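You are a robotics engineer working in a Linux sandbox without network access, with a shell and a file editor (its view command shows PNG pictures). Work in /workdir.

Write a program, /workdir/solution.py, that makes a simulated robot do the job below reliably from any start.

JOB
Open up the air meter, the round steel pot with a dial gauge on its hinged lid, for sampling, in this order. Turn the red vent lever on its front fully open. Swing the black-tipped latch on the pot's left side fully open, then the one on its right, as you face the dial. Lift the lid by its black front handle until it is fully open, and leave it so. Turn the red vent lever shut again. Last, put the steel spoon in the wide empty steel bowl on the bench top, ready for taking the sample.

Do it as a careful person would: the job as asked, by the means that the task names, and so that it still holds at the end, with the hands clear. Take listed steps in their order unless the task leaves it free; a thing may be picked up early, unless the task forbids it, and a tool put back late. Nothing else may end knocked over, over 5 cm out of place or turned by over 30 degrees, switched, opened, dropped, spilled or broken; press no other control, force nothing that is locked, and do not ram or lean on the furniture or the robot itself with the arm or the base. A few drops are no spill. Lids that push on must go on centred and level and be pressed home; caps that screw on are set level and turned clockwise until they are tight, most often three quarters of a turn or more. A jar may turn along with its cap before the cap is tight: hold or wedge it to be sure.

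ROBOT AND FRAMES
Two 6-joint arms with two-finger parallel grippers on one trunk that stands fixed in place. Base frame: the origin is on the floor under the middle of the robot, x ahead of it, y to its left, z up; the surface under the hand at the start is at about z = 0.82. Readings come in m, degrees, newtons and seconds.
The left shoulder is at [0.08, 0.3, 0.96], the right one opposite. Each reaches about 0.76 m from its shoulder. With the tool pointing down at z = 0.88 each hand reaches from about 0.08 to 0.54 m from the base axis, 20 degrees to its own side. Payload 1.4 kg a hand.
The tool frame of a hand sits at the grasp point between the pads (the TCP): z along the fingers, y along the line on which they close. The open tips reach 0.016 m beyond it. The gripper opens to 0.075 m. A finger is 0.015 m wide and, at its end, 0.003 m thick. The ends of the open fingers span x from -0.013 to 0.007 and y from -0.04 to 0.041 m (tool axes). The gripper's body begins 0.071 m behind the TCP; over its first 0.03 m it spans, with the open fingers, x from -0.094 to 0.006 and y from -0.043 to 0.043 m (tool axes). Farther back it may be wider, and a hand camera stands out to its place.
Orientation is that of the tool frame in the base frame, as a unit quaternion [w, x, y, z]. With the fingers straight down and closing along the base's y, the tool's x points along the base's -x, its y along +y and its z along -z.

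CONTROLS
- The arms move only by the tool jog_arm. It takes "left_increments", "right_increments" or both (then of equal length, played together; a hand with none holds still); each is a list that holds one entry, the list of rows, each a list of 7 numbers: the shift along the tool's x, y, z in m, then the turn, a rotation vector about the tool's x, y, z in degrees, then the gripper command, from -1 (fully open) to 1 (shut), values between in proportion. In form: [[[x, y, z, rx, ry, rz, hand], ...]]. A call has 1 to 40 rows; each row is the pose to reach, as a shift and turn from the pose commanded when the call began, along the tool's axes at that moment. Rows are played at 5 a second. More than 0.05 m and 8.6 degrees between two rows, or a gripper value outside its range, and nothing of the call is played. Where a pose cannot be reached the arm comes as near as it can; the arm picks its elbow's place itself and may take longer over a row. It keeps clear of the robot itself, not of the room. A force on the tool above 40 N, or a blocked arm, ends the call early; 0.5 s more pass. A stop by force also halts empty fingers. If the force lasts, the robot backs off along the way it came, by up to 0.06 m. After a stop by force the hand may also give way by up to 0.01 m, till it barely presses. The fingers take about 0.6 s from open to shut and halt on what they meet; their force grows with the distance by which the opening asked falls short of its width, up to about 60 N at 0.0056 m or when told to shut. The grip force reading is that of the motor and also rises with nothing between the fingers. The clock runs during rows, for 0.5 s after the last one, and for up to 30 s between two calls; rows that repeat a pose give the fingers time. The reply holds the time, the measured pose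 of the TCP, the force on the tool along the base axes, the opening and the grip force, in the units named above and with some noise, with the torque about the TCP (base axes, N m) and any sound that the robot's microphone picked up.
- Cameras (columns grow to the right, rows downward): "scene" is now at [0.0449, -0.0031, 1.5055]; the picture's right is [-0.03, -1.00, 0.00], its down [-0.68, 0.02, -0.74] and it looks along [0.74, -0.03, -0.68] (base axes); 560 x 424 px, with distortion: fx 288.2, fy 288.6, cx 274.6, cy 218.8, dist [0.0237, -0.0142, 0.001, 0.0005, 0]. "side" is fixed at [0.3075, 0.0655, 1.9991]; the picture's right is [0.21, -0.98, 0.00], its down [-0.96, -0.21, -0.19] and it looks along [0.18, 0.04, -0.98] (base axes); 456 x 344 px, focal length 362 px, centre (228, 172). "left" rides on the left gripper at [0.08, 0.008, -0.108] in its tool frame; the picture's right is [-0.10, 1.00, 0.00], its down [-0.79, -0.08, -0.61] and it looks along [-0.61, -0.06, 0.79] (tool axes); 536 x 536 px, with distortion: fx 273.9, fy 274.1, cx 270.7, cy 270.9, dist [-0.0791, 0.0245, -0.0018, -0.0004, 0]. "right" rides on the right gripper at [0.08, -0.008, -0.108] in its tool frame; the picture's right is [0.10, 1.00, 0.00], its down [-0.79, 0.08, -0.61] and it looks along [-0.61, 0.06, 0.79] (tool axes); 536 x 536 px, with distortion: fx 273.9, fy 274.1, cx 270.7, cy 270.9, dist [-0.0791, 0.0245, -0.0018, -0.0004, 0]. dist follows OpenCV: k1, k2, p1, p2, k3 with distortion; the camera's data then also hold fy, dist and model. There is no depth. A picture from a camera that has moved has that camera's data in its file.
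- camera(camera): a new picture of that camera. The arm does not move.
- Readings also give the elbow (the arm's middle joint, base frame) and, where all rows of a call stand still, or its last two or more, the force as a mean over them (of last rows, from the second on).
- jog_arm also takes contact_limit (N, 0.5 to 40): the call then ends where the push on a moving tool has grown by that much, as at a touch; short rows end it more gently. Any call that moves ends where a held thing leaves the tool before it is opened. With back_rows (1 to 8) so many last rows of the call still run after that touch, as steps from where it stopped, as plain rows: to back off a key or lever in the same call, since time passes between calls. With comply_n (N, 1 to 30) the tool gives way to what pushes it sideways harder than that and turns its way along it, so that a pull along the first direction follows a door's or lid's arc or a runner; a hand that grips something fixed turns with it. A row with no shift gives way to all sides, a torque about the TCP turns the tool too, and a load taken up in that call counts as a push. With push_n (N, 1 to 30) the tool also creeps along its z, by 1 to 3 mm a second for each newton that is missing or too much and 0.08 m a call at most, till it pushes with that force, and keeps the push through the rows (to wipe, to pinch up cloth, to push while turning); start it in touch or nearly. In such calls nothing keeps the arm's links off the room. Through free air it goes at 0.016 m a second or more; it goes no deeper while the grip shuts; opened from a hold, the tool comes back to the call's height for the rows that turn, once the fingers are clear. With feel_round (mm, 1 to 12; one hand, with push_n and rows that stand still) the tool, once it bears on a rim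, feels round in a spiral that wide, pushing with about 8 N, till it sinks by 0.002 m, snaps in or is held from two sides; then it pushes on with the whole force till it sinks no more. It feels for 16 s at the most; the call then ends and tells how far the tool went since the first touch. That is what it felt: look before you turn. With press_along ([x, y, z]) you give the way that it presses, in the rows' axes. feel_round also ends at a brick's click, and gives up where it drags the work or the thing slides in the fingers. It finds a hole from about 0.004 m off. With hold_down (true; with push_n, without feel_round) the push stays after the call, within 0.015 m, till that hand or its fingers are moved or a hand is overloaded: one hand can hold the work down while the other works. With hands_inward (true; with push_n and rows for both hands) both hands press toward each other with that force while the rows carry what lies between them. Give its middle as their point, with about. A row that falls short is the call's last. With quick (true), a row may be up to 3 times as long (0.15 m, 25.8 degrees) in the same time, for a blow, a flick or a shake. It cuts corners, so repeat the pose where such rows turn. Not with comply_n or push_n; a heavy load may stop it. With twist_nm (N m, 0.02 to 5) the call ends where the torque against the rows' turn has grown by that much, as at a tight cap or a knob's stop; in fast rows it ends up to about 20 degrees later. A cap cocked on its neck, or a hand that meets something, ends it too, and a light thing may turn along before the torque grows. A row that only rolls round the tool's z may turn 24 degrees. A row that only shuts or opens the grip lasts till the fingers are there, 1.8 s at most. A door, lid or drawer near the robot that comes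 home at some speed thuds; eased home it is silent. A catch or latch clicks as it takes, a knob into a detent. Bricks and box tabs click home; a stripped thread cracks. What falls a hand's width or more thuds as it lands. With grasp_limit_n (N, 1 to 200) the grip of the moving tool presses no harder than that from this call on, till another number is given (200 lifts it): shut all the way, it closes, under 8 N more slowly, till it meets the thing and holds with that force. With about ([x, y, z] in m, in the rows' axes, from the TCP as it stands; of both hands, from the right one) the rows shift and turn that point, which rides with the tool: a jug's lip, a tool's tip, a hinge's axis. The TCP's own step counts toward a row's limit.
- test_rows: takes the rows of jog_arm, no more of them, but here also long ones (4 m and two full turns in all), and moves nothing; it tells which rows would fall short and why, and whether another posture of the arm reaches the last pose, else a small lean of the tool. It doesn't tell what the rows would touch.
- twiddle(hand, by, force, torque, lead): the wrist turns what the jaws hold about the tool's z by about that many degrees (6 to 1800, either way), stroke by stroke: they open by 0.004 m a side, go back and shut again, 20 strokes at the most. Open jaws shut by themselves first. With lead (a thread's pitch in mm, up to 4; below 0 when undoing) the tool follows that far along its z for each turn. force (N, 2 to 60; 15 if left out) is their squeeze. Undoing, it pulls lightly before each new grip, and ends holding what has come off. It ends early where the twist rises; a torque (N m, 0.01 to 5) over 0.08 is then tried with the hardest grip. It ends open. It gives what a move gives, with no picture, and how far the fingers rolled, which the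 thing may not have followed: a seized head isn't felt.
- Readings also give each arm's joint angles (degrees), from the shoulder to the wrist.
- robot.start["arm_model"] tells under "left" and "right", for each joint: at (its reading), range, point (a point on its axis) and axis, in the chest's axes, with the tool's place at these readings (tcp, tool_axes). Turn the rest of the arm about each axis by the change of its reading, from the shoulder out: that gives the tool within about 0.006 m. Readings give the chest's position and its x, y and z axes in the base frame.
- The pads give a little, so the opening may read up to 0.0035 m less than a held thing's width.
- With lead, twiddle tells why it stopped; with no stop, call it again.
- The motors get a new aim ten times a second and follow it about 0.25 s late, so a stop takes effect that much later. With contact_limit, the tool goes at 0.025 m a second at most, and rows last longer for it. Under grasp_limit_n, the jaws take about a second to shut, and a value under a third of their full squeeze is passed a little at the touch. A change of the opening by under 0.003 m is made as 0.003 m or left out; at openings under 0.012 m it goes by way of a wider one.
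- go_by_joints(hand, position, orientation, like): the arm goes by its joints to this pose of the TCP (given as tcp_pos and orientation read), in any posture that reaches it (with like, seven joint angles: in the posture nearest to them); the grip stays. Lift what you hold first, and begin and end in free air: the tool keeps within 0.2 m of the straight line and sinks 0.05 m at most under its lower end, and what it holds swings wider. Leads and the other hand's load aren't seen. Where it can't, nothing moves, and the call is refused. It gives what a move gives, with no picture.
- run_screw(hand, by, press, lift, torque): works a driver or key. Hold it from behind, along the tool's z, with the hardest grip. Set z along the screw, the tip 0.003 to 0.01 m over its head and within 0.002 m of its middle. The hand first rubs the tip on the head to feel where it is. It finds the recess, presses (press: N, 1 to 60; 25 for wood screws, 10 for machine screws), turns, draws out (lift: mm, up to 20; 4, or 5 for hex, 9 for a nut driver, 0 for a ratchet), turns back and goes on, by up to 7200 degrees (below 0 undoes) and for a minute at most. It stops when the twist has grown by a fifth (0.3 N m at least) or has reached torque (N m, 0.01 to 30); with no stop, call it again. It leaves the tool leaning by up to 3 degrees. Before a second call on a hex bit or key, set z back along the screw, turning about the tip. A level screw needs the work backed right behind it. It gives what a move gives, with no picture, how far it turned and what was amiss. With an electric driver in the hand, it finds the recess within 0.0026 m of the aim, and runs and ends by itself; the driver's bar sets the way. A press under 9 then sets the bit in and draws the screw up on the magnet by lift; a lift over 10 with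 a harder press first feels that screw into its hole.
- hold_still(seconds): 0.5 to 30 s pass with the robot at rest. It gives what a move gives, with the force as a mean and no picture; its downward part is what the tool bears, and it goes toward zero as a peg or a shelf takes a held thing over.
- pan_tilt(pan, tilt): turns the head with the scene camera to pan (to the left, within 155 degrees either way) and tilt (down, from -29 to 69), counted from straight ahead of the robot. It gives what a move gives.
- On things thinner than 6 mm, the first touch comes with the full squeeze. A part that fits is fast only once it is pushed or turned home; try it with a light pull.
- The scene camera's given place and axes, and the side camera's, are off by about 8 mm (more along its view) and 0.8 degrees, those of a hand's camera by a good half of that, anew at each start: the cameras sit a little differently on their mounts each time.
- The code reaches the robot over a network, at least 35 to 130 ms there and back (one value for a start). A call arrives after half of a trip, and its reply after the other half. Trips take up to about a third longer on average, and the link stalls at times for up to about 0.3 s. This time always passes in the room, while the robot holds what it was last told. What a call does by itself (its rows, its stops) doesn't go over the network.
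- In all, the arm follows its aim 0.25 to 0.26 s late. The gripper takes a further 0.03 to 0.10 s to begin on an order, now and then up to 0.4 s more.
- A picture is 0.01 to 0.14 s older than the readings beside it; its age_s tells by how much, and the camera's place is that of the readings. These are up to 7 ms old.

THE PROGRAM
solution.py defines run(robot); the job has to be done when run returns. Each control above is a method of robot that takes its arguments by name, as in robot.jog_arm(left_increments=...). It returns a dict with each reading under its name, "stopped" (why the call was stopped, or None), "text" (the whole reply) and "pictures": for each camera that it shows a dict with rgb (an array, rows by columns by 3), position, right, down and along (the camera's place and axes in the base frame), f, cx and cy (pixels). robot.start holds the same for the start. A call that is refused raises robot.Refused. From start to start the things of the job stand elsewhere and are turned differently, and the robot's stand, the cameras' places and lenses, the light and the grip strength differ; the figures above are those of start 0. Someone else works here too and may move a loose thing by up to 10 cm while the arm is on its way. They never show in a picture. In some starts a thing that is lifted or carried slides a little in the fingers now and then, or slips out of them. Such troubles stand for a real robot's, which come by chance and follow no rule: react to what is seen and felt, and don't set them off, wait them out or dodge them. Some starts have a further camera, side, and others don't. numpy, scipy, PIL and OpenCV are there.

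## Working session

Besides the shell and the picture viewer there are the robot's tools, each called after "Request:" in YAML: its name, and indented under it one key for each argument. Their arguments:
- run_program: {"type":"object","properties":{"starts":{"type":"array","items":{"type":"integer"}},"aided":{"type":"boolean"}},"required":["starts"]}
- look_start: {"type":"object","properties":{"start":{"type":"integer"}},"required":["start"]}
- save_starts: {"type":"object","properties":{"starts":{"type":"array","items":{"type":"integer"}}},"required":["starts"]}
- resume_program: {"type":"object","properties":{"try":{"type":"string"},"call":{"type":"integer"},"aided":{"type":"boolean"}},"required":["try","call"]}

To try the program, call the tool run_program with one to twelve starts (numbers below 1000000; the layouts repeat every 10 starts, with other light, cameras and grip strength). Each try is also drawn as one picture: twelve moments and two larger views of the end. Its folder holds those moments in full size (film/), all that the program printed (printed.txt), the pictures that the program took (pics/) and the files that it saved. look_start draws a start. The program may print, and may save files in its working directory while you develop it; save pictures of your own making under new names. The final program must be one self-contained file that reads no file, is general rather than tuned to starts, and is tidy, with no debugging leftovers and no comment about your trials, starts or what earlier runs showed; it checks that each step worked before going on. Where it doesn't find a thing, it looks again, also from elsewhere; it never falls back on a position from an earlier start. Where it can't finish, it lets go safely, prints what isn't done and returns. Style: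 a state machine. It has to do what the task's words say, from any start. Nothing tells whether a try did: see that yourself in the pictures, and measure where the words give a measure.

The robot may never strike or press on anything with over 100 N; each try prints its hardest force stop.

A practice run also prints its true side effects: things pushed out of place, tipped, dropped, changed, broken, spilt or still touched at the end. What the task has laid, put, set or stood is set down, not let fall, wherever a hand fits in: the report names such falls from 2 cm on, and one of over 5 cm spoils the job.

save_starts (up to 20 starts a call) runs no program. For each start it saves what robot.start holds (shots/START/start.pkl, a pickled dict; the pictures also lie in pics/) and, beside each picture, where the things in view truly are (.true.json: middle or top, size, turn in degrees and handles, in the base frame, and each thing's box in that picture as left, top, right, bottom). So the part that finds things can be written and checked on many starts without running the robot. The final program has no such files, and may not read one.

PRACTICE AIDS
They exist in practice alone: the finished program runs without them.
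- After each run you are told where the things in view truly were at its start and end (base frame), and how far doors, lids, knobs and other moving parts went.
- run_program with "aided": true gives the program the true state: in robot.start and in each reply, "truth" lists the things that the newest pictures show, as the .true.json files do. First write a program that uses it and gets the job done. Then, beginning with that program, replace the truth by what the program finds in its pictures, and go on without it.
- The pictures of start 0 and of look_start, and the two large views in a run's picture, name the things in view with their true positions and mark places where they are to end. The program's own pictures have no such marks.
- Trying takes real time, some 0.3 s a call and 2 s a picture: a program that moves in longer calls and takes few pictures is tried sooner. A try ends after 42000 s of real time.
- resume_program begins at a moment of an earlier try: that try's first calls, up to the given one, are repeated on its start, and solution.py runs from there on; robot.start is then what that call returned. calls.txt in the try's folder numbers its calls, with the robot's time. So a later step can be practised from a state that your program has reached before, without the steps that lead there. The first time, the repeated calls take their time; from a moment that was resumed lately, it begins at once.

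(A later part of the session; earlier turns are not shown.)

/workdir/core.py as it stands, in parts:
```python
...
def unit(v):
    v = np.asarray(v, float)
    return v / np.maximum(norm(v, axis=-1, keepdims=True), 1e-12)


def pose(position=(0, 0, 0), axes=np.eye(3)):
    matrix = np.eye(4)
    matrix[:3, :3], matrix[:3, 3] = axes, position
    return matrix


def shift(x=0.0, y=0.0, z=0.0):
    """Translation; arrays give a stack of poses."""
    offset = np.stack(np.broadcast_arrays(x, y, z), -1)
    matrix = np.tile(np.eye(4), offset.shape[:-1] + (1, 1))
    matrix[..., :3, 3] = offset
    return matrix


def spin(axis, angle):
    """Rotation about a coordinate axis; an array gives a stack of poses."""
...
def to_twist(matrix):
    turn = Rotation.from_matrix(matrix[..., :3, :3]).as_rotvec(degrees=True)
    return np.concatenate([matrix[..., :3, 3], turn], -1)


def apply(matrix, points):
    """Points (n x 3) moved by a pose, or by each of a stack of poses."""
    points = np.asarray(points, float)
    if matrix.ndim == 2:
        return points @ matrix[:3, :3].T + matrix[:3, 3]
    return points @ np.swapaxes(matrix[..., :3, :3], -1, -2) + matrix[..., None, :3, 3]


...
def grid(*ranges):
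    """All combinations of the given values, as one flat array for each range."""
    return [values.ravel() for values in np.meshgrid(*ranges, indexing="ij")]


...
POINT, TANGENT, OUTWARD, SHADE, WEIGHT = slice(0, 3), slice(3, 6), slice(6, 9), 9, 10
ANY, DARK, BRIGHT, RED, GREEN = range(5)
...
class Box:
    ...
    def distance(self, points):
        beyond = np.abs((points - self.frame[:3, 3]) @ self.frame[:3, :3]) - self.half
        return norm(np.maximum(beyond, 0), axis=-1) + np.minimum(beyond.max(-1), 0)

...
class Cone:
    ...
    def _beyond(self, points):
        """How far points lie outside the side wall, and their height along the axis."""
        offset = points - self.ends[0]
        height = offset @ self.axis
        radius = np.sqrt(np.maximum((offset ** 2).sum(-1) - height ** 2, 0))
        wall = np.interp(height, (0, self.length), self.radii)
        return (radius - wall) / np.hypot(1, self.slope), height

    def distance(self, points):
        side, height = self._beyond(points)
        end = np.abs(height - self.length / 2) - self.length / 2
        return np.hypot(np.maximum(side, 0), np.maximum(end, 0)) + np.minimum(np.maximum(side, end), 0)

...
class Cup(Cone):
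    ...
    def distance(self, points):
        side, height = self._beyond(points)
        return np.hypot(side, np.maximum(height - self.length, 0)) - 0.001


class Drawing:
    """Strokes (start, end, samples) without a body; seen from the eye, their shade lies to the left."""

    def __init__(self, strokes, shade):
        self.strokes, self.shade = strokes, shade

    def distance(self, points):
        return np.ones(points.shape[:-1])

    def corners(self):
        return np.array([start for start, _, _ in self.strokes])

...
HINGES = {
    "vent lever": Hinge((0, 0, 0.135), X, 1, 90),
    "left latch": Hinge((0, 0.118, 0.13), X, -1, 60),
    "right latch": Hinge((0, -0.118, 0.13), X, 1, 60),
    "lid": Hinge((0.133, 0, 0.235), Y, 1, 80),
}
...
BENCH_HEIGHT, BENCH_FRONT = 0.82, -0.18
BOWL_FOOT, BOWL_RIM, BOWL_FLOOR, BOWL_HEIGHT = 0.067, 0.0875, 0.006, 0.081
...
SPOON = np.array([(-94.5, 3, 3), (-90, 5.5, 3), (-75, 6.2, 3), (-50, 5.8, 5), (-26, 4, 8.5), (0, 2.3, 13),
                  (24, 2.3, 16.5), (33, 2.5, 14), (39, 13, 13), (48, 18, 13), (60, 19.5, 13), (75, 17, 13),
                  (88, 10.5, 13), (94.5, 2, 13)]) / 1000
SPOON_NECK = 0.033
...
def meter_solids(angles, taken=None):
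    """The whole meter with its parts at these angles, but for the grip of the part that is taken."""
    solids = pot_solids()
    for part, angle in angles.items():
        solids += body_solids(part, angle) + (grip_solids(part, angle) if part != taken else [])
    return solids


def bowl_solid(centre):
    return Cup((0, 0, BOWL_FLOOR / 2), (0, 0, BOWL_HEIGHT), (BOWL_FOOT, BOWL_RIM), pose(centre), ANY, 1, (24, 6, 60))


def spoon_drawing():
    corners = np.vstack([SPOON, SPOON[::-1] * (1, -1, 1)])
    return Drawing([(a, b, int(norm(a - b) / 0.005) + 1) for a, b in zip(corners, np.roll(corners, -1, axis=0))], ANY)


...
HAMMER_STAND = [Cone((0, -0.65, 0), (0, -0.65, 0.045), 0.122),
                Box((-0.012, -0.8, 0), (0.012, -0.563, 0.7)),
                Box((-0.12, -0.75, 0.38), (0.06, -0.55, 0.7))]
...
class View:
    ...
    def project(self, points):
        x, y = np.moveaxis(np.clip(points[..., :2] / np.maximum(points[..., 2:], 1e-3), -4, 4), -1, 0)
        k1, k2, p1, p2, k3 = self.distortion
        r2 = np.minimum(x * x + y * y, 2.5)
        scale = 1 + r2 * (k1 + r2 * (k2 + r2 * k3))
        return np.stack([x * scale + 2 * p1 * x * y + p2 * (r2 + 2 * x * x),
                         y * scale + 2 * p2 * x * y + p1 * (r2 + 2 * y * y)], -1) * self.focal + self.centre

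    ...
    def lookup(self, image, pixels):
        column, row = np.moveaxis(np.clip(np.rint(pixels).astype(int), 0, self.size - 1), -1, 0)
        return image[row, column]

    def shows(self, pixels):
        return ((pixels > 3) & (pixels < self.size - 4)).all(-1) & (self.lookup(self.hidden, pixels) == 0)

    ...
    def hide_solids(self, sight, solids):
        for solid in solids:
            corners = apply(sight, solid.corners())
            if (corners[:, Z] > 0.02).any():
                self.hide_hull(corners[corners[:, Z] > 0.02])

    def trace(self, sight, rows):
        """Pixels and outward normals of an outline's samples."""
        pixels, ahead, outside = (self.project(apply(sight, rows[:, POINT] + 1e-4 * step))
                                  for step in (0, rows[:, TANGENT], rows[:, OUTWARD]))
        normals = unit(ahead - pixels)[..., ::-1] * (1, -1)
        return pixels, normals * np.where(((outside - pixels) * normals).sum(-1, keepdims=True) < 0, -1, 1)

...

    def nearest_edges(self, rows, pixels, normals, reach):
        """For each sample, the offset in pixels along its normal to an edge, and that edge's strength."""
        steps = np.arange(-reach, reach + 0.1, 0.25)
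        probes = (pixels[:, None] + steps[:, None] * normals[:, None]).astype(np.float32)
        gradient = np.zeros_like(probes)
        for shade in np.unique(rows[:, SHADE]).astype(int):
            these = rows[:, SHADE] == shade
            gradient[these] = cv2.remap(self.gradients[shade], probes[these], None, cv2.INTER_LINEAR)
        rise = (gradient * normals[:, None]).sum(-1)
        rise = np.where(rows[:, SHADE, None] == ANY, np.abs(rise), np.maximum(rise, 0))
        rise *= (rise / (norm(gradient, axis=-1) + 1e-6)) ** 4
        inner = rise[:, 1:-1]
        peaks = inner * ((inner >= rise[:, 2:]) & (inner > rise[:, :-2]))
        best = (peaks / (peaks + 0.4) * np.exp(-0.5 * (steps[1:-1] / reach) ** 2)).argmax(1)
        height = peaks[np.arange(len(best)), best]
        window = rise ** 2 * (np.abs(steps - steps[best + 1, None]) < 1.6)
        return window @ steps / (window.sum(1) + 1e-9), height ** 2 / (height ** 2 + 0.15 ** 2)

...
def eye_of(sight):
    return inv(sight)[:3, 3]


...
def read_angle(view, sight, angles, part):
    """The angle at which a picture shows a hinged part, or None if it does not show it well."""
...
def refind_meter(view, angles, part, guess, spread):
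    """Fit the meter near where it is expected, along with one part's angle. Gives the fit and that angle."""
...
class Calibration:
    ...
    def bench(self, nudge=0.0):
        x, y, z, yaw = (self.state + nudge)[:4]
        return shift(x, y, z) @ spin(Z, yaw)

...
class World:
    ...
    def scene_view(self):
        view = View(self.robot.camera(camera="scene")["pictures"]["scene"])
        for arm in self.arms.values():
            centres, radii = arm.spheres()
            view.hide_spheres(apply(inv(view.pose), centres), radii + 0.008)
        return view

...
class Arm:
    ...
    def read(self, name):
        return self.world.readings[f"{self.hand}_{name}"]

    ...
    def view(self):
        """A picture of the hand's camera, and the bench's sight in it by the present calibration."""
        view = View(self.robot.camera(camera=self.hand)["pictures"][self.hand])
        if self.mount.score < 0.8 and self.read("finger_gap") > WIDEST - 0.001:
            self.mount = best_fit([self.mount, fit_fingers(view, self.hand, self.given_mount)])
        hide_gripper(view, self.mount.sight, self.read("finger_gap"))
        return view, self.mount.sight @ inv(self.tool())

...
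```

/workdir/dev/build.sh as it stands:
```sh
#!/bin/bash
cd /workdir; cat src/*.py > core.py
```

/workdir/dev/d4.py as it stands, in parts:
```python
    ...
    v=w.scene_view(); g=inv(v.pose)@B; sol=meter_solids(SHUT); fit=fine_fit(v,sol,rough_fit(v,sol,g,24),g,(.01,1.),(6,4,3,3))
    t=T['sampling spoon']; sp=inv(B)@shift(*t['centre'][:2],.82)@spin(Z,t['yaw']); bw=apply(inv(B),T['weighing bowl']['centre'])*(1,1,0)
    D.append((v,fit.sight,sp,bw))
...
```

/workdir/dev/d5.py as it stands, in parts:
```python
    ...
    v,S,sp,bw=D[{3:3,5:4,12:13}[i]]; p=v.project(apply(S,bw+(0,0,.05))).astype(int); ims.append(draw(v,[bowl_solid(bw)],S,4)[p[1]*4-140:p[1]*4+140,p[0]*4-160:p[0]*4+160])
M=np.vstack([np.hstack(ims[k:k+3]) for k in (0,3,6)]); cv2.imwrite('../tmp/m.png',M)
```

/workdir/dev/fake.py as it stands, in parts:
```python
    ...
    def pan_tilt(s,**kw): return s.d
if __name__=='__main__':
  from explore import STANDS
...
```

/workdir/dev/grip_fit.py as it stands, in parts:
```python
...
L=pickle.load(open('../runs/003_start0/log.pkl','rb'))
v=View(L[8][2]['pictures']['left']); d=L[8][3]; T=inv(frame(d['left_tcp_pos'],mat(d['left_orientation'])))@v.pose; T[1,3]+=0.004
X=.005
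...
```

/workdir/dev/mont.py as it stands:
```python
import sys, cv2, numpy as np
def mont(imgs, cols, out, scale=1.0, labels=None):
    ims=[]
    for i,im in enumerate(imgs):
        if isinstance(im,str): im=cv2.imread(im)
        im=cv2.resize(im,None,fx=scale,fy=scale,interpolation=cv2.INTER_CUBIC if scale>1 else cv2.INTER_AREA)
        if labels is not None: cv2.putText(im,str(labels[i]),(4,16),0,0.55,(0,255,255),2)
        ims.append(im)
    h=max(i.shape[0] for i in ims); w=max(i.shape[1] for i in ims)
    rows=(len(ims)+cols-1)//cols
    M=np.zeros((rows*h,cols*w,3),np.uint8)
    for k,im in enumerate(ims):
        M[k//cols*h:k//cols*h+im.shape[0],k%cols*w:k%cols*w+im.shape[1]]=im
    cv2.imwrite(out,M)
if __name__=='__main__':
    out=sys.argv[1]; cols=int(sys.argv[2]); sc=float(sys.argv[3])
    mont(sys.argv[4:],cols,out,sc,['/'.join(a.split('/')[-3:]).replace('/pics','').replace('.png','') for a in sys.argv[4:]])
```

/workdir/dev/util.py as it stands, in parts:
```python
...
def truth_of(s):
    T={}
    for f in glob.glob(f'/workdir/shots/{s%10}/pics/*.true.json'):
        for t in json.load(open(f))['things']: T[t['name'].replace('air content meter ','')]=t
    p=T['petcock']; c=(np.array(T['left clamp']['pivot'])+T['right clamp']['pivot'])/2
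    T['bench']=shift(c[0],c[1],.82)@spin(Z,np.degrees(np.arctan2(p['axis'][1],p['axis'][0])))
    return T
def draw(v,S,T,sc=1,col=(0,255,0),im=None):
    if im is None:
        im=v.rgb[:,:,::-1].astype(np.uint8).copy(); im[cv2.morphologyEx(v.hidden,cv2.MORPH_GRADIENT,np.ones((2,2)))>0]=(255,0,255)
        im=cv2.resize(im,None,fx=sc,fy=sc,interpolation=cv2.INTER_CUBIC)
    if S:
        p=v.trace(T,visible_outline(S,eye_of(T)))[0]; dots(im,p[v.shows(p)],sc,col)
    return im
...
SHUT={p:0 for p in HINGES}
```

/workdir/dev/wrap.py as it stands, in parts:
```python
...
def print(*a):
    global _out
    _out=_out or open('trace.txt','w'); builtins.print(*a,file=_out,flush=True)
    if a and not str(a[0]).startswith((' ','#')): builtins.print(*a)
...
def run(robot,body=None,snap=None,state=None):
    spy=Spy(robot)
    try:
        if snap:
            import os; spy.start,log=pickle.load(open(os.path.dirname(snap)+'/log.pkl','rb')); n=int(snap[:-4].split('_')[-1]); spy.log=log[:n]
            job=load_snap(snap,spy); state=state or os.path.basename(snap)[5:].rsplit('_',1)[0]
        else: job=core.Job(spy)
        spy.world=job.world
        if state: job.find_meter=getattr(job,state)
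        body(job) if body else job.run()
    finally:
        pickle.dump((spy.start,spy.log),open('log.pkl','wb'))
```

```bash
cd /workdir/dev && python fake.py 2>&1 | cut -c1-260; cat > mkscene.py <<'E'
"""collects scene views taken after the meter work into tmp/R.pkl"""
from util import *
import core, os
def snap(path):
    class R: pass
    r=R(); r.start,log=pickle.load(open(os.path.dirname(path)+'/log.pkl','rb'))
    u=pickle.Unpickler(open(path,'rb')); u.persistent_load=lambda i:r; return u.load(),r,log
if __name__=='__main__':
    out=[]
    for path in sorted(glob.glob('../runs/009*/snap_find_spoon*')):
        job,r,log=snap(path); w=job.world; s=int(path.split('start')[1].split('/')[0])
        w.readings=log[-2][2] if 'left_tcp_pos' in log[-2][2] else log[-3][2]; r.camera=lambda **k:log[-1][2]; v=w.scene_view()
        g=inv(v.pose)@w.calibration.bench(); f,a=refind_meter(v,w.angles,'lid',g,(.012,1.0)); T=truth_of(s); B=inv(T['bench'])
        sp=T['sampling spoon']; sp=B@shift(*sp['centre'][:2],.82)@spin(Z,sp['yaw']); bw=apply(B,[*T['weighing bowl']['centre'][:2],.82])
        print(s,f.score,a,to_twist(f.sight@inv(g)),[read_angle(v,f.sight,w.angles,p) for p in HINGES])
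        out.append((v,f.sight,sp,bw))
    pickle.dump(out,open('../tmp/R.pkl','wb')); ims=[]
    for v,S,sp,bw in out:
        c=v.project(apply(S,[0,-.22,.1])).astype(int); cut=lambda im:im[(c[1]-60)*3:(c[1]+60)*3,(c[0]-110)*3:(c[0]+110)*3]
        ims+=[cut(draw(v,[],S,3))]; im=draw(v,meter_solids(w.angles)+[bowl_solid(bw)],S,3); draw(v,[spoon_drawing()],S@sp,3,(0,0,255),im); ims+=[cut(im)]
    mont(ims,2,'../tmp/m.png')
E
python mkscene.py
```

```text
.05 ven l 27 65 0.3s | .05 lef l 193 60 0.7s | .05 lef l 46 55 0.3s | .05 rig r 192 70 0.6s | .05 rig r 44 57 0.3s | .05 lid l 74 127 0.7s | .05 ven l 21 73 0.3s
.15 ven l 27 69 0.4s | .15 lef l 213 67 0.7s | .15 lef l 46 57 0.3s | .15 rig r 192 70 0.6s | .15 rig r 44 56 0.3s | .15 lid l 134 120 0.9s | .15 ven l 16 74 0.3s
.2 ven l 27 61 0.3s | .2 lef l 178 80 0.9s | .2 lef l 46 57 0.3s | .2 rig r 192 71 0.5s | .2 rig r 52 56 0.4s | .2 lid l 134 124 1.0s | .2 ven l 11 74 0.3s
45 ven l 20 70 0.3s | 45 lef l 178 75 0.8s | 45 lef l 46 56 0.2s | 45 rig l 113 79 0.5s | 45 rig l 30 56 0.2s | 45 lid l 108 123 0.8s | 45 ven l 21 73 0.2s
-45 ven r 20 69 0.3s | -45 lef r 112 67 0.7s | -45 lef r 32 56 0.2s | -45 rig r 179 76 0.7s | -45 rig r 44 57 0.2s | -45 lid r 109 105 1.1s | -45 ven r 15 71 0.2s
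-.1 ven r 20 66 0.6s | -.1 lef l 193 75 0.6s | -.1 lef l 46 57 0.3s | -.1 rig r 170 72 0.6s | -.1 rig r 44 56 0.3s | -.1 lid r 169 114 0.9s | -.1 ven l 20 101 0.4s
.3 ven l 27 59 0.1s | .3 lef l 178 73 0.6s | .3 lef l 46 57 0.2s | .3 rig r 84 76 0.4s | .3 rig r 32 56 0.3s | .3 lid l 132 118 0.9s | .3 ven l 16 73 0.2s
0 ven l 20 68 0.4s | 0 lef l 193 62 0.7s | 0 lef l 46 56 0.3s | 0 rig r 192 70 0.6s | 0 rig r 44 57 0.3s | 0 lid l 74 129 0.8s | 0 ven l 15 73 0.3s
2 0.803483160724094 80.0 [ 0.004 -0.005  0.014  0.479  0.801  0.4  ] [0.0, 60.5, 60.5, 79.5]
3 0.7986548722605041 79.5 [-0.009  0.001  0.002 -0.634 -0.682  0.252] [-0.5, 60.0, 60.5, 79.5]
```

View /workdir/tmp/m.png

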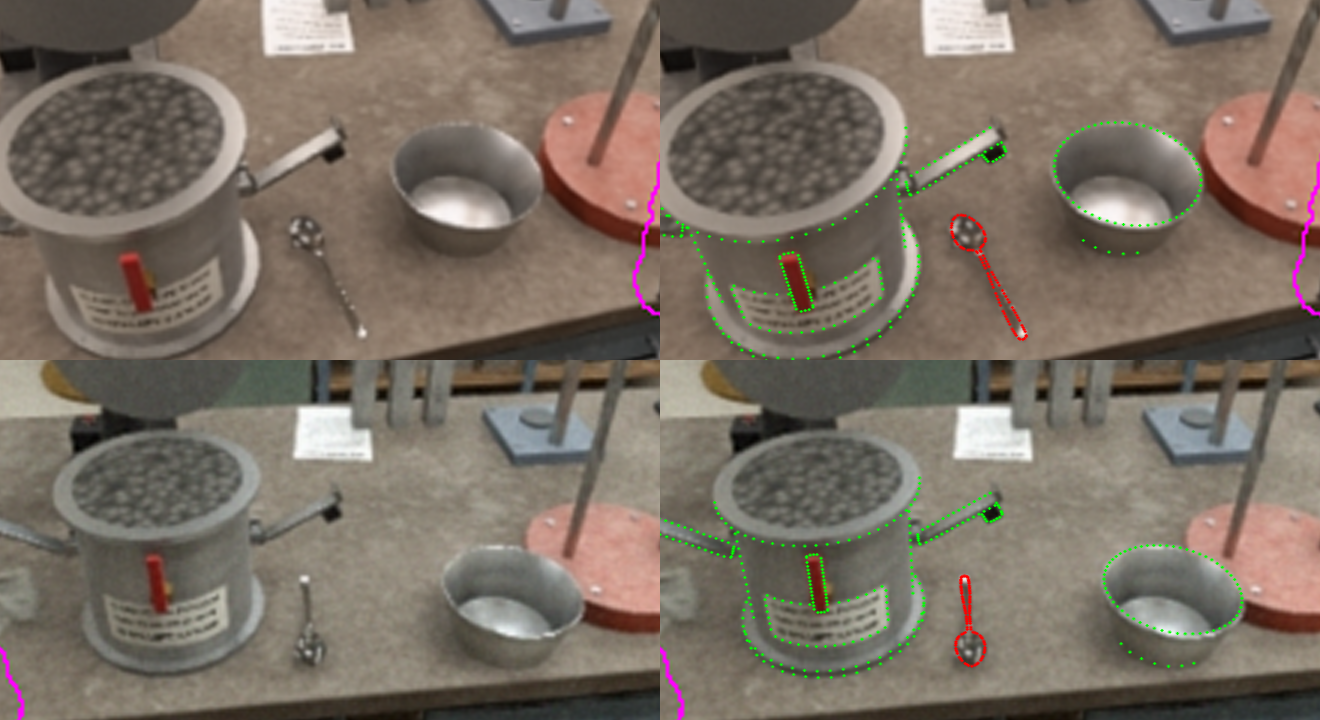

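```bash
cd /workdir && python - <<'E'
p='src/b_solids.py'; s=open(p).read()
s=s.replace('''        return np.hypot(side, np.maximum(height - self.length, 0)) - 0.001
''','''        return np.hypot(side, np.maximum(height - self.length, 0)) - 0.001

    def reveals(self, points, eye):
        """Whether points inside the cup are seen through its opening."""
        rise = np.maximum((self.ends[1] - points) @ self.axis, 0) / ((eye - points) @ self.axis)
        passing = points + rise[..., None] * (eye - points)
        return (rise == 0) | (norm(passing - self.ends[1], axis=-1) < self.radii[1] - 0.004)

    def outline(self, eye):
        *sides, _, rim = super().outline(eye)
        foot = list(super().outline(self.ends[0] - self.axis + 0.001))[0]
        from_outside = self._beyond(foot[:, POINT] + 0.002 * unit(eye - foot[:, POINT]))[0] > 0.0002
        return [*sides, foot[from_outside | self.reveals(foot[:, POINT], eye)], rim]
''')
open(p,'w').write(s)
p='src/c_things.py'; s=open(p).read()
s=s.replace("ANY, 1, (24, 6, 60))","ANY, 1, (48, 4, 60))")
open(p,'w').write(s)
p='src/e_vision.py'; s=open(p).read()
s=s.replace('''    def nearest_edges(self''','''    def grain(self, blur):
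        """For each pixel, which way edges and thin lines run there, as a complex number of twice their angle."""
        slopes = np.array([self.gradients[ANY], 2 * self.gradients[RED]]) @ np.complex64([1, 1j])
        power = (np.abs(slopes) ** 2).sum(0)
        field = (slopes ** 2).sum(0) / (power + 4 * np.percentile(power, 30))
        return cv2.GaussianBlur(field.real, (0, 0), blur) + 1j * cv2.GaussianBlur(field.imag, (0, 0), blur)

    def alignment(self, grain, sight, rows):
        """How well the grain follows an outline (up to 1), for one sight or for each of a stack."""
        pixels, normals = self.trace(sight, rows)
        shown = self.shows(pixels)
        match = (self.lookup(grain, pixels) * (normals @ (1, -1j)) ** 2).real
        return (match * shown).sum(-1) / np.sqrt(len(rows) * np.maximum(shown.sum(-1), 1))

    def nearest_edges(self''')
open(p,'w').write(s)
E
cat > src/f_loose.py <<'E'
# ---------------------------------------------------------------- seeing the bowl and the spoon

Finding = namedtuple("Finding", "place score")
CELL = 0.002
BENCH_CELLS = np.stack(np.meshgrid(np.arange(BENCH_FRONT - 0.04, 0.26, CELL), np.arange(-0.8, 0.38, CELL),
                                   0.0, indexing="ij"), -1)[:, :, 0]


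def best_finding(findings):
    return max(findings, key=lambda finding: finding.score, default=Finding(None, 0.0))


def peaks(scores, places, count, apart):
    """Indices of the highest scores whose places lie apart from each other."""
    scores = scores.copy()
    for _ in range(count):
        if len(scores) and scores.max() > 0:
            yield scores.argmax()
            scores[norm(places - places[scores.argmax()], axis=-1) < apart] = 0


def slide_fit(view, sight, solid, place, turns):
    """Shift and turn a thing on the bench, in ever finer steps, until its outline suits the picture best."""
    eye = eye_of(sight @ place)
    rows = np.vstack(list(solid.outline(eye)))
    for scale in (1, 0.4):
        grain = view.grain(max(0.002 * scale * view.focal[0] / norm(eye), 0.5))
        steps = scale * np.linspace(-0.008, 0.008, 11)
        x, y, yaw = grid(steps, steps, scale * np.asarray(turns))
        trials = place @ shift(x, y) @ spin(Z, yaw)
        scores = view.alignment(grain, sight @ trials, rows)
        place = trials[scores.argmax()]
    return Finding(place, scores.max())


def search_bowl(view, sight, solids):
    """The place, clear of these solids, whose outline is most like the bowl's."""
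    centres = BENCH_CELLS[::3, ::3].reshape(-1, 3)
    centres = centres[(centres[:, X] > BENCH_FRONT) & (distance(solids, centres) > BOWL_FOOT - 0.025)]
    centres = centres[apply(sight, centres)[:, Z] > 0.05]
    bowl = bowl_solid((0, 0, 0))
    rim = bowl.outline(np.array([0.001, 0, 1]))[-1]
    grain = view.grain(max(0.002 * view.focal[0] / eye_of(sight)[Z], 0.8))
    votes = view.alignment(grain, sight @ shift(*centres.T), rim)
    return best_finding(slide_fit(view, sight, bowl, pose(centres[k]), [0]) for k in peaks(votes, centres, 6, 0.012))


def spoon_kernels(yaw):
    """Filters that weigh the handle, and the head, against the bench to their left and to their right."""
    steps = np.arange(-60, 61) * CELL
    x, y, _ = apply(spin(Z, -yaw), np.transpose(grid(steps, steps, 0.0))).T.reshape(3, len(steps), -1)
    beside = np.maximum(np.abs(y) - np.interp(x, SPOON[:, X], SPOON[:, Y]), 0)
    outside = np.hypot(beside, np.maximum(np.abs(x) - SPOON[-1, X], 0))
    for piece, side in itertools.product((x < SPOON_NECK, x >= SPOON_NECK), (y < 0, y >= 0)):
        within, band = piece & (outside < 0.001), piece & side & (outside > 0.007) & (outside < 0.02)
        yield within / within.sum() - band / band.sum()


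def bench_marks(view, sight):
    """For each cell of the bench, how much it stands out from the bare top (0 to 1); None if none is seen."""
    cells = apply(sight, BENCH_CELLS + (0, 0, 0.009))
    pixels = view.project(cells).astype(np.float32)
    known = view.shows(pixels) & (cells[..., Z] > 0.03) & (BENCH_CELLS[..., X] > BENCH_FRONT + 0.004)
    known &= norm(cells, axis=-1) < 3.2 * eye_of(sight)[Z]
    if known.sum() < 1000:
        return None
    top = cv2.remap(view.rgb, pixels, None, cv2.INTER_LINEAR)
    top[~known] = np.median(top[known], axis=0)
    contrast = norm(np.log((top + 10) / (cv2.medianBlur(top.astype(np.uint8), 35) + 10.0)), axis=-1)
    marks = 1 - 1 / (1 + (contrast / (4 * np.median(contrast[known]) + 0.01)) ** 2)
    return np.where(known, marks, 0.25).astype(np.float32)


def search_spoon(view, sight, solids):
    """The place, clear of these solids, where something of the spoon's shape stands out from the bench."""
    view.hide_solids(sight, solids)
    marks = bench_marks(view, sight)
    if marks is None:
        return best_finding([])
    yaws, cells = np.arange(0, 360, 5), BENCH_CELLS.reshape(-1, 3)
    likeness = np.array([np.prod([np.maximum(cv2.filter2D(marks, -1, kernel), 0) for kernel in spoon_kernels(yaw)],
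                                 axis=0).ravel() ** 0.25 for yaw in yaws])
    findings = []
    for k in peaks(likeness.max(0), cells, 4, 0.015):
        place = pose(cells[k]) @ spin(Z, yaws[likeness[:, k].argmax()])
        place, alignment = slide_fit(view, sight, spoon_drawing(), place, np.linspace(-5, 5, 9))
        print(f"      spoon {likeness[:, k].max():.2f} {alignment:.2f}")  # DEBUG
        findings.append(Finding(place, (likeness[:, k].max() + alignment) / 2))
    return best_finding(findings)


E
cat > dev/t_loose.py <<'E'
from util import *
import core, copy
msg=[]; core.print=lambda *a:msg.append(a[0][12:])
D=[(*d,SHUT) for d in pickle.load(open('../tmp/S.pkl','rb'))]+[(v,g,T,np.array([-.034,-.442,0]),SHUT) for v,g,T in pickle.load(open('../tmp/V.pkl','rb')).values()]
D+=[(*d,dict(zip(HINGES,(0,60,60,80)))) for d in pickle.load(open('../tmp/R.pkl','rb'))]
top=lambda:(max(msg,key=lambda m:sum(map(float,m.split())),default=''),msg.clear())[0]
for i,(v,S,sp,bw,A) in enumerate(D):
    sol=meter_solids(A)+HAMMER_STAND[:1]
    t=time.time(); b=search_bowl(v,S,sol); t1=time.time(); 
    f=search_spoon(v,S,sol+[bowl_solid(bw)]); t2=time.time(); m1=top()
    g=search_spoon(v,S,[Box((-.12,-.035,0),(.12,.035,.02),sp)]); b2=search_bowl(v,S,sol)
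    print(i,'bowl %.2f'%b.score,b.place is not None and ((b.place[:2,3]-bw[:2])*1000).round(),'false %.2f'%b2.score,'| spoon %.2f'%f.score,f.place is not None and (to_twist(inv(sp)@f.place)[[0,1,5]]*(1000,1000,1)).round(),m1,'false %.2f'%g.score,top(),'%.1f %.1fs'%(t1-t,t2-t1))
E
dev/build.sh; cd dev; python t_loose.py | sed 's/\. / /g; s/  */ /g'
```

```text
0 bowl 0.54 [-3 5.] false 0.19 | spoon 0.41 [-2 -3 -1.] 0.43 0.39 false 0.32 0.29 0.35 0.4 2.7s
1 bowl 0.51 [-3 4.] false 0.31 | spoon 0.49 [-1 3 2.] 0.44 0.55 false 0.32 0.25 0.39 0.3 3.1s
2 bowl 0.37 [ 85 760.] false 0.37 | spoon 0.34 [ 9 6 -7.] 0.34 0.34 false 0.33 0.27 0.38 0.3 3.2s
3 bowl 0.70 [-8 3.] false 0.31 | spoon 0.49 [18 -2 -2.] 0.58 0.40 false 0.23 0.33 0.13 0.3 2.8s
4 bowl 0.78 [-5 2.] false 0.25 | spoon 0.57 [-2 -0 1.] 0.65 0.50 false 0.32 0.25 0.39 0.3 2.8s
5 bowl 0.31 [245 520.] false 0.26 | spoon 0.53 [ 2 0 -2.] 0.49 0.57 false 0.44 0.47 0.42 0.3 3.0s
6 bowl 0.69 [-3 2.] false 0.26 | spoon 0.54 [-0 -1 1.] 0.50 0.58 false 0.35 0.29 0.41 0.3 3.1s
7 bowl 0.54 [-5 3.] false 0.23 | spoon 0.57 [-0 -0 -1.] 0.62 0.53 false 0.34 0.30 0.38 0.3 3.0s
8 bowl 0.31 [273 524.] false 0.21 | spoon 0.44 [-0 -3 -2.] 0.34 0.53 false 0.41 0.45 0.37 0.3 2.8s
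9 bowl 0.56 [-3 4.] false 0.28 | spoon 0.51 [-2 -1 3.] 0.46 0.57 false 0.38 0.38 0.38 0.3 3.0s
10 bowl 0.44 [-4 1.] false 0.26 | spoon 0.40 [-2 -1 0.] 0.45 0.35 false 0.32 0.39 0.24 0.3 3.0s
11 bowl 0.49 [-4 5.] false 0.22 | spoon 0.53 [7 0 2.] 0.50 0.56 false 0.34 0.37 0.32 0.3 3.0s
12 bowl 0.37 [0 1.] false 0.35 | spoon 0.28 [ 47 -118 159.] 0.33 0.24 false 0.28 0.32 0.24 0.2 2.7s
13 bowl 0.79 [-3 4.] false 0.29 | spoon 0.57 [-4 -1 -1.] 0.64 0.51 false 0.30 0.23 0.37 0.3 2.9s
14 bowl 0.72 [-7 6.] false 0.32 | spoon 0.44 [1 0 2.] 0.55 0.33 false 0.38 0.24 0.53 0.3 3.1s
15 bowl 0.34 [245 523.] false 0.22 | spoon 0.51 [ 5 -2 -2.] 0.46 0.56 false 0.40 0.42 0.37 0.3 3.0s
16 bowl 0.68 [-4 2.] false 0.28 | spoon 0.53 [-0 -1 1.] 0.53 0.53 false 0.38 0.31 0.45 0.3 3.1s
17 bowl 0.56 [-4 2.] false 0.22 | spoon 0.57 [11 0 -1.] 0.61 0.53 false 0.39 0.30 0.49 0.3 3.0s
18 bowl 0.34 [260 523.] false 0.22 | spoon 0.45 [ 325 557 -105.] 0.40 0.49 false 0.45 0.48 0.42 0.3 3.1s
19 bowl 0.57 [-3 2.] false 0.28 | spoon 0.52 [2 2 5.] 0.49 0.54 false 0.35 0.35 0.35 0.3 3.1s
20 bowl 0.39 [-4 3.] false 0.33 | spoon 0.58 [-1 -1 1.] 0.48 0.69 false 0.25 0.20 0.29 0.4 3.1s
21 bowl 0.30 [ 88 191.] false 0.29 | spoon 0.44 [ 4 2 -0.] 0.35 0.52 false 0.18 0.21 0.14 0.3 3.0s
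22 bowl 0.14 [-142 329.] false 0.19 | spoon 0.00 False false 0.00 0.3 0.0s
23 bowl 0.22 [-55 147.] false 0.18 | spoon 0.48 [-2 -1 0.] 0.37 0.58 false 0.27 0.32 0.21 0.3 3.0s
24 bowl 0.26 [ 20 -23.] false 0.19 | spoon 0.56 [-0 -4 0.] 0.55 0.57 false 0.27 0.18 0.36 0.3 3.0s
25 bowl 0.30 [299 281.] false 0.30 | spoon 0.36 [-2 -0 0.] 0.27 0.45 false 0.11 0.15 0.07 0.3 3.1s
26 bowl 0.80 [-2 -5.] false 0.35 | spoon 0.28 [ 589 -188 100.] 0.37 0.20 false 0.29 0.38 0.20 0.3 3.1s
27 bowl 0.61 [ 1 -3.] false 0.25 | spoon 0.00 False false 0.00 0.3 0.0s
28 bowl 0.77 [-5 1.] false 0.25 | spoon 0.47 [-1 -4 -3.] 0.53 0.42 false 0.45 0.44 0.46 0.3 3.0s
29 bowl 0.69 [-9 2.] false 0.31 | spoon 0.52 [21 -2 -2.] 0.56 0.47 false 0.22 0.25 0.20 0.3 3.0s
```

```bash
cd /workdir/dev && cat > d6.py <<'E'
from util import *
import core
D=[(*d,SHUT) for d in pickle.load(open('../tmp/S.pkl','rb'))]+[(v,g,T,np.array([-.034,-.442,0]),SHUT) for v,g,T in pickle.load(open('../tmp/V.pkl','rb')).values()]
D+=[(*d,dict(zip(HINGES,(0,60,60,80)))) for d in pickle.load(open('../tmp/R.pkl','rb'))]
ims=[]
for i in map(int,sys.argv[1:]):
    view,sight,sp,bw,A=D[i]; view.hide_solids(sight,meter_solids(A)+HAMMER_STAND[:1]+[bowl_solid(bw)])
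    cells = apply(sight, BENCH_CELLS + (0, 0, 0.009)); pixels = view.project(cells).astype(np.float32)
    known = view.shows(pixels) & (cells[..., Z] > 0.03) & (BENCH_CELLS[..., X] > BENCH_FRONT + 0.004)
    top = cv2.remap(view.rgb, pixels, None, cv2.INTER_LINEAR); top[~known] = np.median(top[known], axis=0)
    L=np.log(cv2.GaussianBlur(top,(0,0),1)+10); ch=L-L.mean(-1,keepdims=True); ch=ch-np.median(ch[known],axis=0)
    f=lambda im:np.clip(im,0,255).astype(np.uint8)[::-1,::-1][50:,:430]
    ims+=[f(top[...,::-1]),f(128+ch[...,::-1]*1000),f(np.dstack([bench_marks(view,sight)*255]*3))]
mont(ims,3,'../tmp/m.png')
E
python d6.py 2 12 18 28 29 25
```

```text
(no output)
```

View /workdir/tmp/m.png

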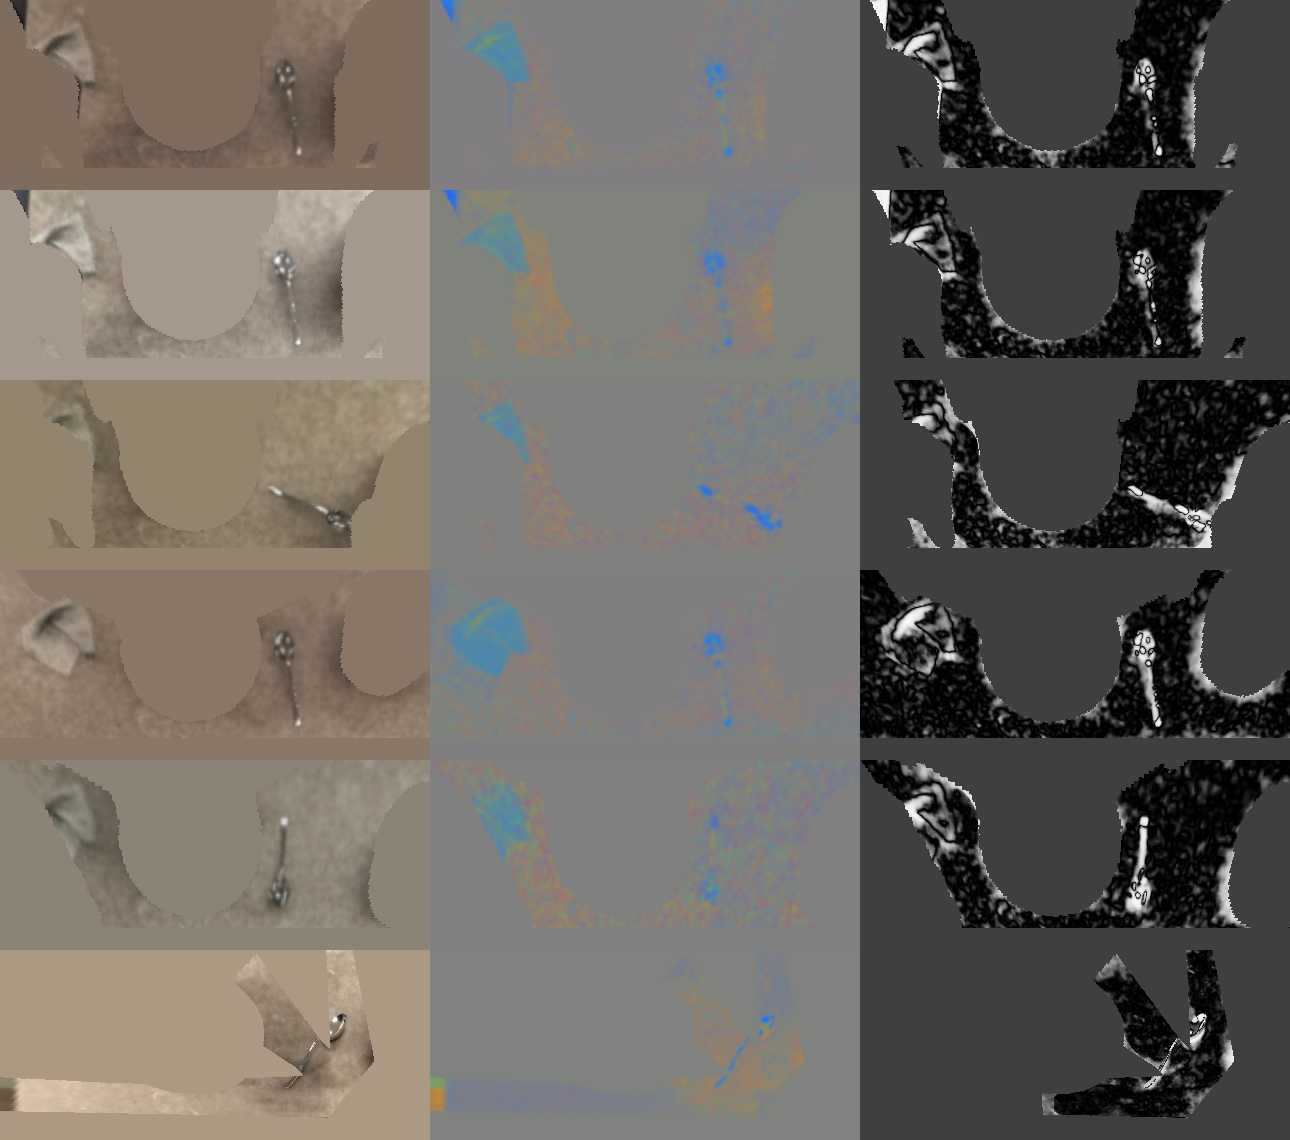

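```bash
cd /workdir/dev && cat > d7.py <<'E'
from util import *
import core
D=[(*d,SHUT) for d in pickle.load(open('../tmp/S.pkl','rb'))]+[(v,g,T,np.array([-.034,-.442,0]),SHUT) for v,g,T in pickle.load(open('../tmp/V.pkl','rb')).values()]
D+=[(*d,dict(zip(HINGES,(0,60,60,80)))) for d in pickle.load(open('../tmp/R.pkl','rb'))]
yaws=np.arange(0,360,6); K=[[k.astype(np.float32) for k in spoon_kernels(y)] for y in yaws]; cells=BENCH_CELLS.reshape(-1,3)
def gb(a,s): return cv2.GaussianBlur(a.astype(np.float32),(0,0),s)
def marks(view,sight,s1,k1,kc,post):
    c = apply(sight, BENCH_CELLS + (0, 0, 0.009)); pixels = view.project(c).astype(np.float32)
    known = view.shows(pixels) & (c[..., Z] > 0.03) & (BENCH_CELLS[..., X] > BENCH_FRONT + 0.004)& (norm(c, axis=-1) < 3.2 * eye_of(sight)[Z])
    L=np.log(cv2.remap(view.rgb, pixels, None, cv2.INTER_LINEAR)+10)
    def mean(a,s): return gb(a*known[...,None],s)/(gb(known,s)[...,None]+1e-9)
    fine=mean(L,.7); d=(fine-mean(L,s1)).mean(-1)**2; d=gb(d*known,post)
    ch=mean(L,1.5); ch=ch-ch.mean(-1,keepdims=True); ch=((ch-np.median(ch[known],axis=0))**2).sum(-1)
    e=d/(k1*np.median(d[known]))+(ch/(kc*np.median(ch[known])))**2
    return np.where(known,e/(e+1),.25).astype(np.float32)
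V=[(3,20,12,.8),(5,20,12,.8),(5,40,12,.8),(3,10,12,.8),(3,20,1e5,.8),(2,15,12,.8)]
R=[]
for i,(view,sight,sp,bw,A) in enumerate(D):
    if i in (22,26,27): continue
    view.hide_solids(sight,meter_solids(A)+HAMMER_STAND[:1]+[bowl_solid(bw)]); row=[]; o=''
    for var in V:
        m=marks(view,sight,*var)
        lk=np.array([np.prod([np.maximum(cv2.filter2D(m,-1,k),0) for k in ks],axis=0).ravel()**.25 for ks in K])
        near=(norm(cells-sp[:3,3],axis=1)<.03)[None]&(abs((yaws-to_twist(sp)[5]+180)%360-180)<15)[:,None]
        wide=(norm(cells-sp[:3,3],axis=1)<.06)[None]&(abs((yaws-to_twist(sp)[5]+180)%360-180)<25)[:,None]
        a,k=np.unravel_index((lk*near).argmax(),lk.shape); e=apply(inv(sp),cells[k])[0]*1000
        row.append(((lk*near).max(),(lk*~wide).max())); o+=' | %.2f %.2f %3.0f'%(*row[-1],e)
    print(i,o); R.append(row)
R=np.array(R); print(R[...,0].min(0),R[...,0].mean(0),R[...,1].max(0),R[...,1].mean(0),(R[...,0]/R[...,1]).min(0))
E
python d7.py
```

```text
0  | 0.60 0.40   1 | 0.53 0.38   1 | 0.49 0.40  -1 | 0.63 0.41   1 | 0.55 0.36   1 | 0.67 0.43   1
1  | 0.62 0.54   1 | 0.58 0.52   1 | 0.60 0.54   1 | 0.58 0.51   1 | 0.61 0.50   1 | 0.63 0.53   1
2  | 0.51 0.37   2 | 0.49 0.34  -0 | 0.48 0.35   2 | 0.51 0.37   2 | 0.44 0.33  -2 | 0.53 0.38   4
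3  | 0.65 0.49  -3 | 0.66 0.48  -1 | 0.66 0.46  -3 | 0.61 0.49  -3 | 0.57 0.44  -3 | 0.63 0.49  -3
4  | 0.63 0.52  -1 | 0.61 0.50  -1 | 0.62 0.51  -1 | 0.60 0.51   1 | 0.58 0.47   3 | 0.65 0.52  -1
5  | 0.63 0.57  -3 | 0.61 0.57   0 | 0.61 0.57   0 | 0.62 0.56  -3 | 0.58 0.51  -3 | 0.65 0.56  -3
6  | 0.69 0.50  -0 | 0.67 0.51  -0 | 0.66 0.49  -0 | 0.68 0.50  -0 | 0.58 0.39  -0 | 0.70 0.49  -0
7  | 0.64 0.46   5 | 0.59 0.44   5 | 0.57 0.40   2 | 0.64 0.47   8 | 0.63 0.45   5 | 0.69 0.47   5
8  | 0.48 0.35  -4 | 0.46 0.35  -6 | 0.43 0.32  -6 | 0.50 0.38  -6 | 0.42 0.32  -6 | 0.50 0.37  -6
9  | 0.62 0.43   3 | 0.59 0.42   3 | 0.60 0.42   7 | 0.61 0.43   3 | 0.57 0.41  -1 | 0.64 0.44   3
10  | 0.58 0.49  -0 | 0.54 0.48  -1 | 0.51 0.50  -0 | 0.60 0.47  -0 | 0.54 0.35  -0 | 0.63 0.49  -0
11  | 0.66 0.59   3 | 0.62 0.58   5 | 0.66 0.61   3 | 0.61 0.54   3 | 0.54 0.42   5 | 0.67 0.59   3
12  | 0.46 0.34   0 | 0.43 0.30   0 | 0.38 0.32   0 | 0.49 0.33   0 | 0.42 0.33   0 | 0.50 0.37   2
13  | 0.69 0.53  -5 | 0.69 0.53  -5 | 0.69 0.52  -5 | 0.65 0.51  -3 | 0.65 0.48  -3 | 0.69 0.53  -3
14  | 0.64 0.50   1 | 0.63 0.49  -1 | 0.61 0.47  -3 | 0.62 0.51   3 | 0.61 0.47   3 | 0.65 0.51   1
15  | 0.62 0.54  -1 | 0.58 0.52   0 | 0.57 0.52   0 | 0.63 0.54  -3 | 0.56 0.48  -3 | 0.67 0.55  -3
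16  | 0.64 0.49   0 | 0.61 0.48   0 | 0.61 0.46   0 | 0.63 0.49   0 | 0.51 0.38   2 | 0.66 0.48   2
17  | 0.67 0.48   7 | 0.63 0.46   7 | 0.60 0.42   4 | 0.67 0.49   7 | 0.64 0.45   7 | 0.71 0.49   7
18  | 0.63 0.50  -4 | 0.63 0.50  -2 | 0.62 0.48  -4 | 0.62 0.50  -4 | 0.54 0.44  -4 | 0.63 0.49  -4
19  | 0.76 0.57   3 | 0.75 0.56   3 | 0.78 0.58   3 | 0.71 0.54   3 | 0.58 0.42   1 | 0.74 0.56   3
20  | 0.59 0.46  11 | 0.57 0.46  10 | 0.59 0.46   9 | 0.55 0.45  11 | 0.47 0.39   8 | 0.59 0.45  11
21  | 0.38 0.32  10 | 0.35 0.32  10 | 0.34 0.31   7 | 0.39 0.32  13 | 0.31 0.18  16 | 0.40 0.32   9
23  | 0.52 0.33   3 | 0.47 0.31   3 | 0.48 0.28   3 | 0.50 0.36   6 | 0.46 0.34   3 | 0.56 0.37   3
24  | 0.69 0.50   8 | 0.59 0.45   8 | 0.63 0.46   6 | 0.64 0.48   8 | 0.65 0.48   8 | 0.74 0.50   8
25  | 0.34 0.27   6 | 0.31 0.24   5 | 0.28 0.23   3 | 0.36 0.28   5 | 0.30 0.24   5 | 0.37 0.27   6
28  | 0.64 0.44   2 | 0.63 0.43   2 | 0.59 0.43   2 | 0.64 0.46   2 | 0.57 0.41   0 | 0.66 0.46   2
29  | 0.63 0.50  -1 | 0.62 0.48  -1 | 0.60 0.45  -1 | 0.62 0.51  -1 | 0.58 0.46  -1 | 0.64 0.51  -1
[0.343 0.305 0.282 0.364 0.305 0.365] [0.6   0.572 0.564 0.59  0.536 0.622] [0.592 0.576 0.614 0.556 0.515 0.585] [0.462 0.448 0.443 0.459 0.404 0.468] [1.11  1.071 1.012 1.114 1.137 1.148]
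```

```bash
cd /workdir && python - <<'E'
p='src/f_loose.py'; s=open(p).read()
a=s.index('def spoon_kernels'); b=s.index('def search_spoon')
s=s[:a]+'''def spoon_kernels(yaw):
    """Filters that weigh each side of the handle, and of the head, against the bench beside it."""
    steps = np.arange(-60, 61) * CELL
    x, y, _ = apply(spin(Z, -yaw), np.transpose(grid(steps, steps, 0.0))).T.reshape(3, len(steps), -1)
    beside = np.maximum(np.abs(y) - np.interp(x, SPOON[:, X], SPOON[:, Y]), 0)
    outside = np.hypot(beside, np.maximum(np.abs(x) - SPOON[-1, X], 0))
    for is_head, side in itertools.product((False, True), (-1, 1)):
        piece = (x > SPOON_NECK) == is_head
        within = piece & (outside < 0.001) & (side * y > (0.007 if is_head else -1))
        band = piece & (outside > 0.009) & (outside < 0.022) & (side * y > 0)
        yield within / within.sum() - band / band.sum()


def bench_marks(view, sight):
    """For each cell of the bench, how much (0 to 1) its detail and hue set it off from the bare top."""
    cells = apply(sight, BENCH_CELLS + (0, 0, 0.009))
    pixels = view.project(cells).astype(np.float32)
    known = view.shows(pixels) & (cells[..., Z] > 0.03) & (BENCH_CELLS[..., X] > BENCH_FRONT + 0.004)
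    known &= norm(cells, axis=-1) < 3.2 * eye_of(sight)[Z]
    if known.sum() < 1000:
        return np.zeros(known.shape, np.float32)

    def blurred(image, width):
        weights = np.float32(np.broadcast_to(known[..., None], image.shape))
        return cv2.GaussianBlur(image * weights, (0, 0), width) / (cv2.GaussianBlur(weights, (0, 0), width) + 1e-9)

    top = np.log(cv2.remap(view.rgb, pixels, None, cv2.INTER_LINEAR) + 10)
    detail = blurred((blurred(top, 0.7) - blurred(top, 2)) ** 2, 0.8).mean(-1)
    colour = blurred(top, 1.5)
    hue = colour - colour.mean(-1, keepdims=True)
    off_hue = norm(hue - np.median(hue[known], axis=0), axis=-1)
    oddness = detail / (15 * np.median(detail[known]) + 1e-9) + (off_hue / (3.5 * np.median(off_hue[known]) + 1e-6)) ** 4
    return np.float32(np.where(known, oddness / (oddness + 1), 0.25))


'''+s[b:]
s=s.replace('''    if marks is None:
        return best_finding([])
''','')
open(p,'w').write(s)
E
dev/build.sh; cd dev; python t_loose.py | sed 's/\. / /g; s/  */ /g; s/bowl.*| //'
```

```text
0 spoon 0.53 [-3 -4 -2.] 0.68 0.39 false 0.36 0.39 0.34 0.4 2.9s
1 spoon 0.64 [-6 3 2.] 0.67 0.61 false 0.26 0.27 0.26 0.3 2.8s
2 spoon 0.47 [11 5 -7.] 0.60 0.33 false 0.38 0.41 0.35 0.3 2.8s
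3 spoon 0.51 [-2 -7 -5.] 0.67 0.35 false 0.20 0.25 0.16 0.3 2.7s
4 spoon 0.60 [-1 0 2.] 0.70 0.50 false 0.24 0.30 0.18 0.3 2.8s
5 spoon 0.60 [ 2 0 -2.] 0.64 0.57 false 0.37 0.32 0.43 0.3 2.7s
6 spoon 0.63 [-1 -2 -0.] 0.69 0.57 false 0.24 0.36 0.12 0.3 2.7s
7 spoon 0.62 [ 0 -0 -1.] 0.71 0.53 false 0.24 0.36 0.12 0.3 2.7s
8 spoon 0.52 [-1 -2 -2.] 0.51 0.52 false 0.27 0.20 0.35 0.3 2.7s
9 spoon 0.62 [-2 -0 3.] 0.67 0.57 false 0.39 0.35 0.43 0.3 2.6s
10 spoon 0.50 [-2 2 1.] 0.64 0.35 false 0.39 0.45 0.32 0.3 3.0s
11 spoon 0.62 [ 7 -0 3.] 0.69 0.55 false 0.35 0.28 0.43 0.3 3.0s
12 spoon 0.44 [ 9 6 -6.] 0.53 0.35 false 0.35 0.39 0.32 0.3 2.7s
13 spoon 0.61 [-1 1 1.] 0.75 0.47 false 0.24 0.31 0.17 0.3 2.7s
14 spoon 0.50 [1 2 3.] 0.67 0.33 false 0.23 0.19 0.27 0.3 2.8s
15 spoon 0.61 [ 5 -2 -2.] 0.65 0.56 false 0.29 0.26 0.33 0.3 3.1s
16 spoon 0.58 [-1 -2 1.] 0.64 0.53 false 0.24 0.24 0.25 0.3 2.6s
17 spoon 0.63 [11 0 -1.] 0.72 0.53 false 0.31 0.26 0.35 0.3 2.7s
18 spoon 0.56 [ 2 -1 -2.] 0.63 0.49 false 0.24 0.33 0.16 0.3 2.7s
19 spoon 0.66 [ 2 -4 0.] 0.79 0.52 false 0.38 0.46 0.31 0.3 2.8s
20 spoon 0.65 [-0 -1 2.] 0.60 0.69 false 0.44 0.33 0.56 0.3 2.8s
21 spoon 0.47 [ 4 2 -1.] 0.43 0.52 false 0.19 0.24 0.14 0.3 2.8s
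22 spoon 0.00 False false 0.00 0.3 2.4s
23 spoon 0.56 [-2 -1 0.] 0.55 0.58 false 0.26 0.28 0.24 0.3 3.1s
24 spoon 0.66 [-0 -3 0.] 0.75 0.57 false 0.24 0.12 0.35 0.3 2.8s
25 spoon 0.43 [-2 -1 0.] 0.41 0.45 false 0.07 0.07 0.07 0.3 2.7s
26 spoon 0.37 [ 577 -200 179.] 0.43 0.31 false 0.41 0.24 0.57 0.3 2.9s
27 spoon 0.00 False false 0.00 0.3 2.5s
28 spoon 0.56 [-4 -3 -3.] 0.72 0.41 false 0.36 0.27 0.46 0.3 2.6s
29 spoon 0.53 [-2 7 3.] 0.67 0.39 false 0.18 0.24 0.12 0.2 2.7s
```

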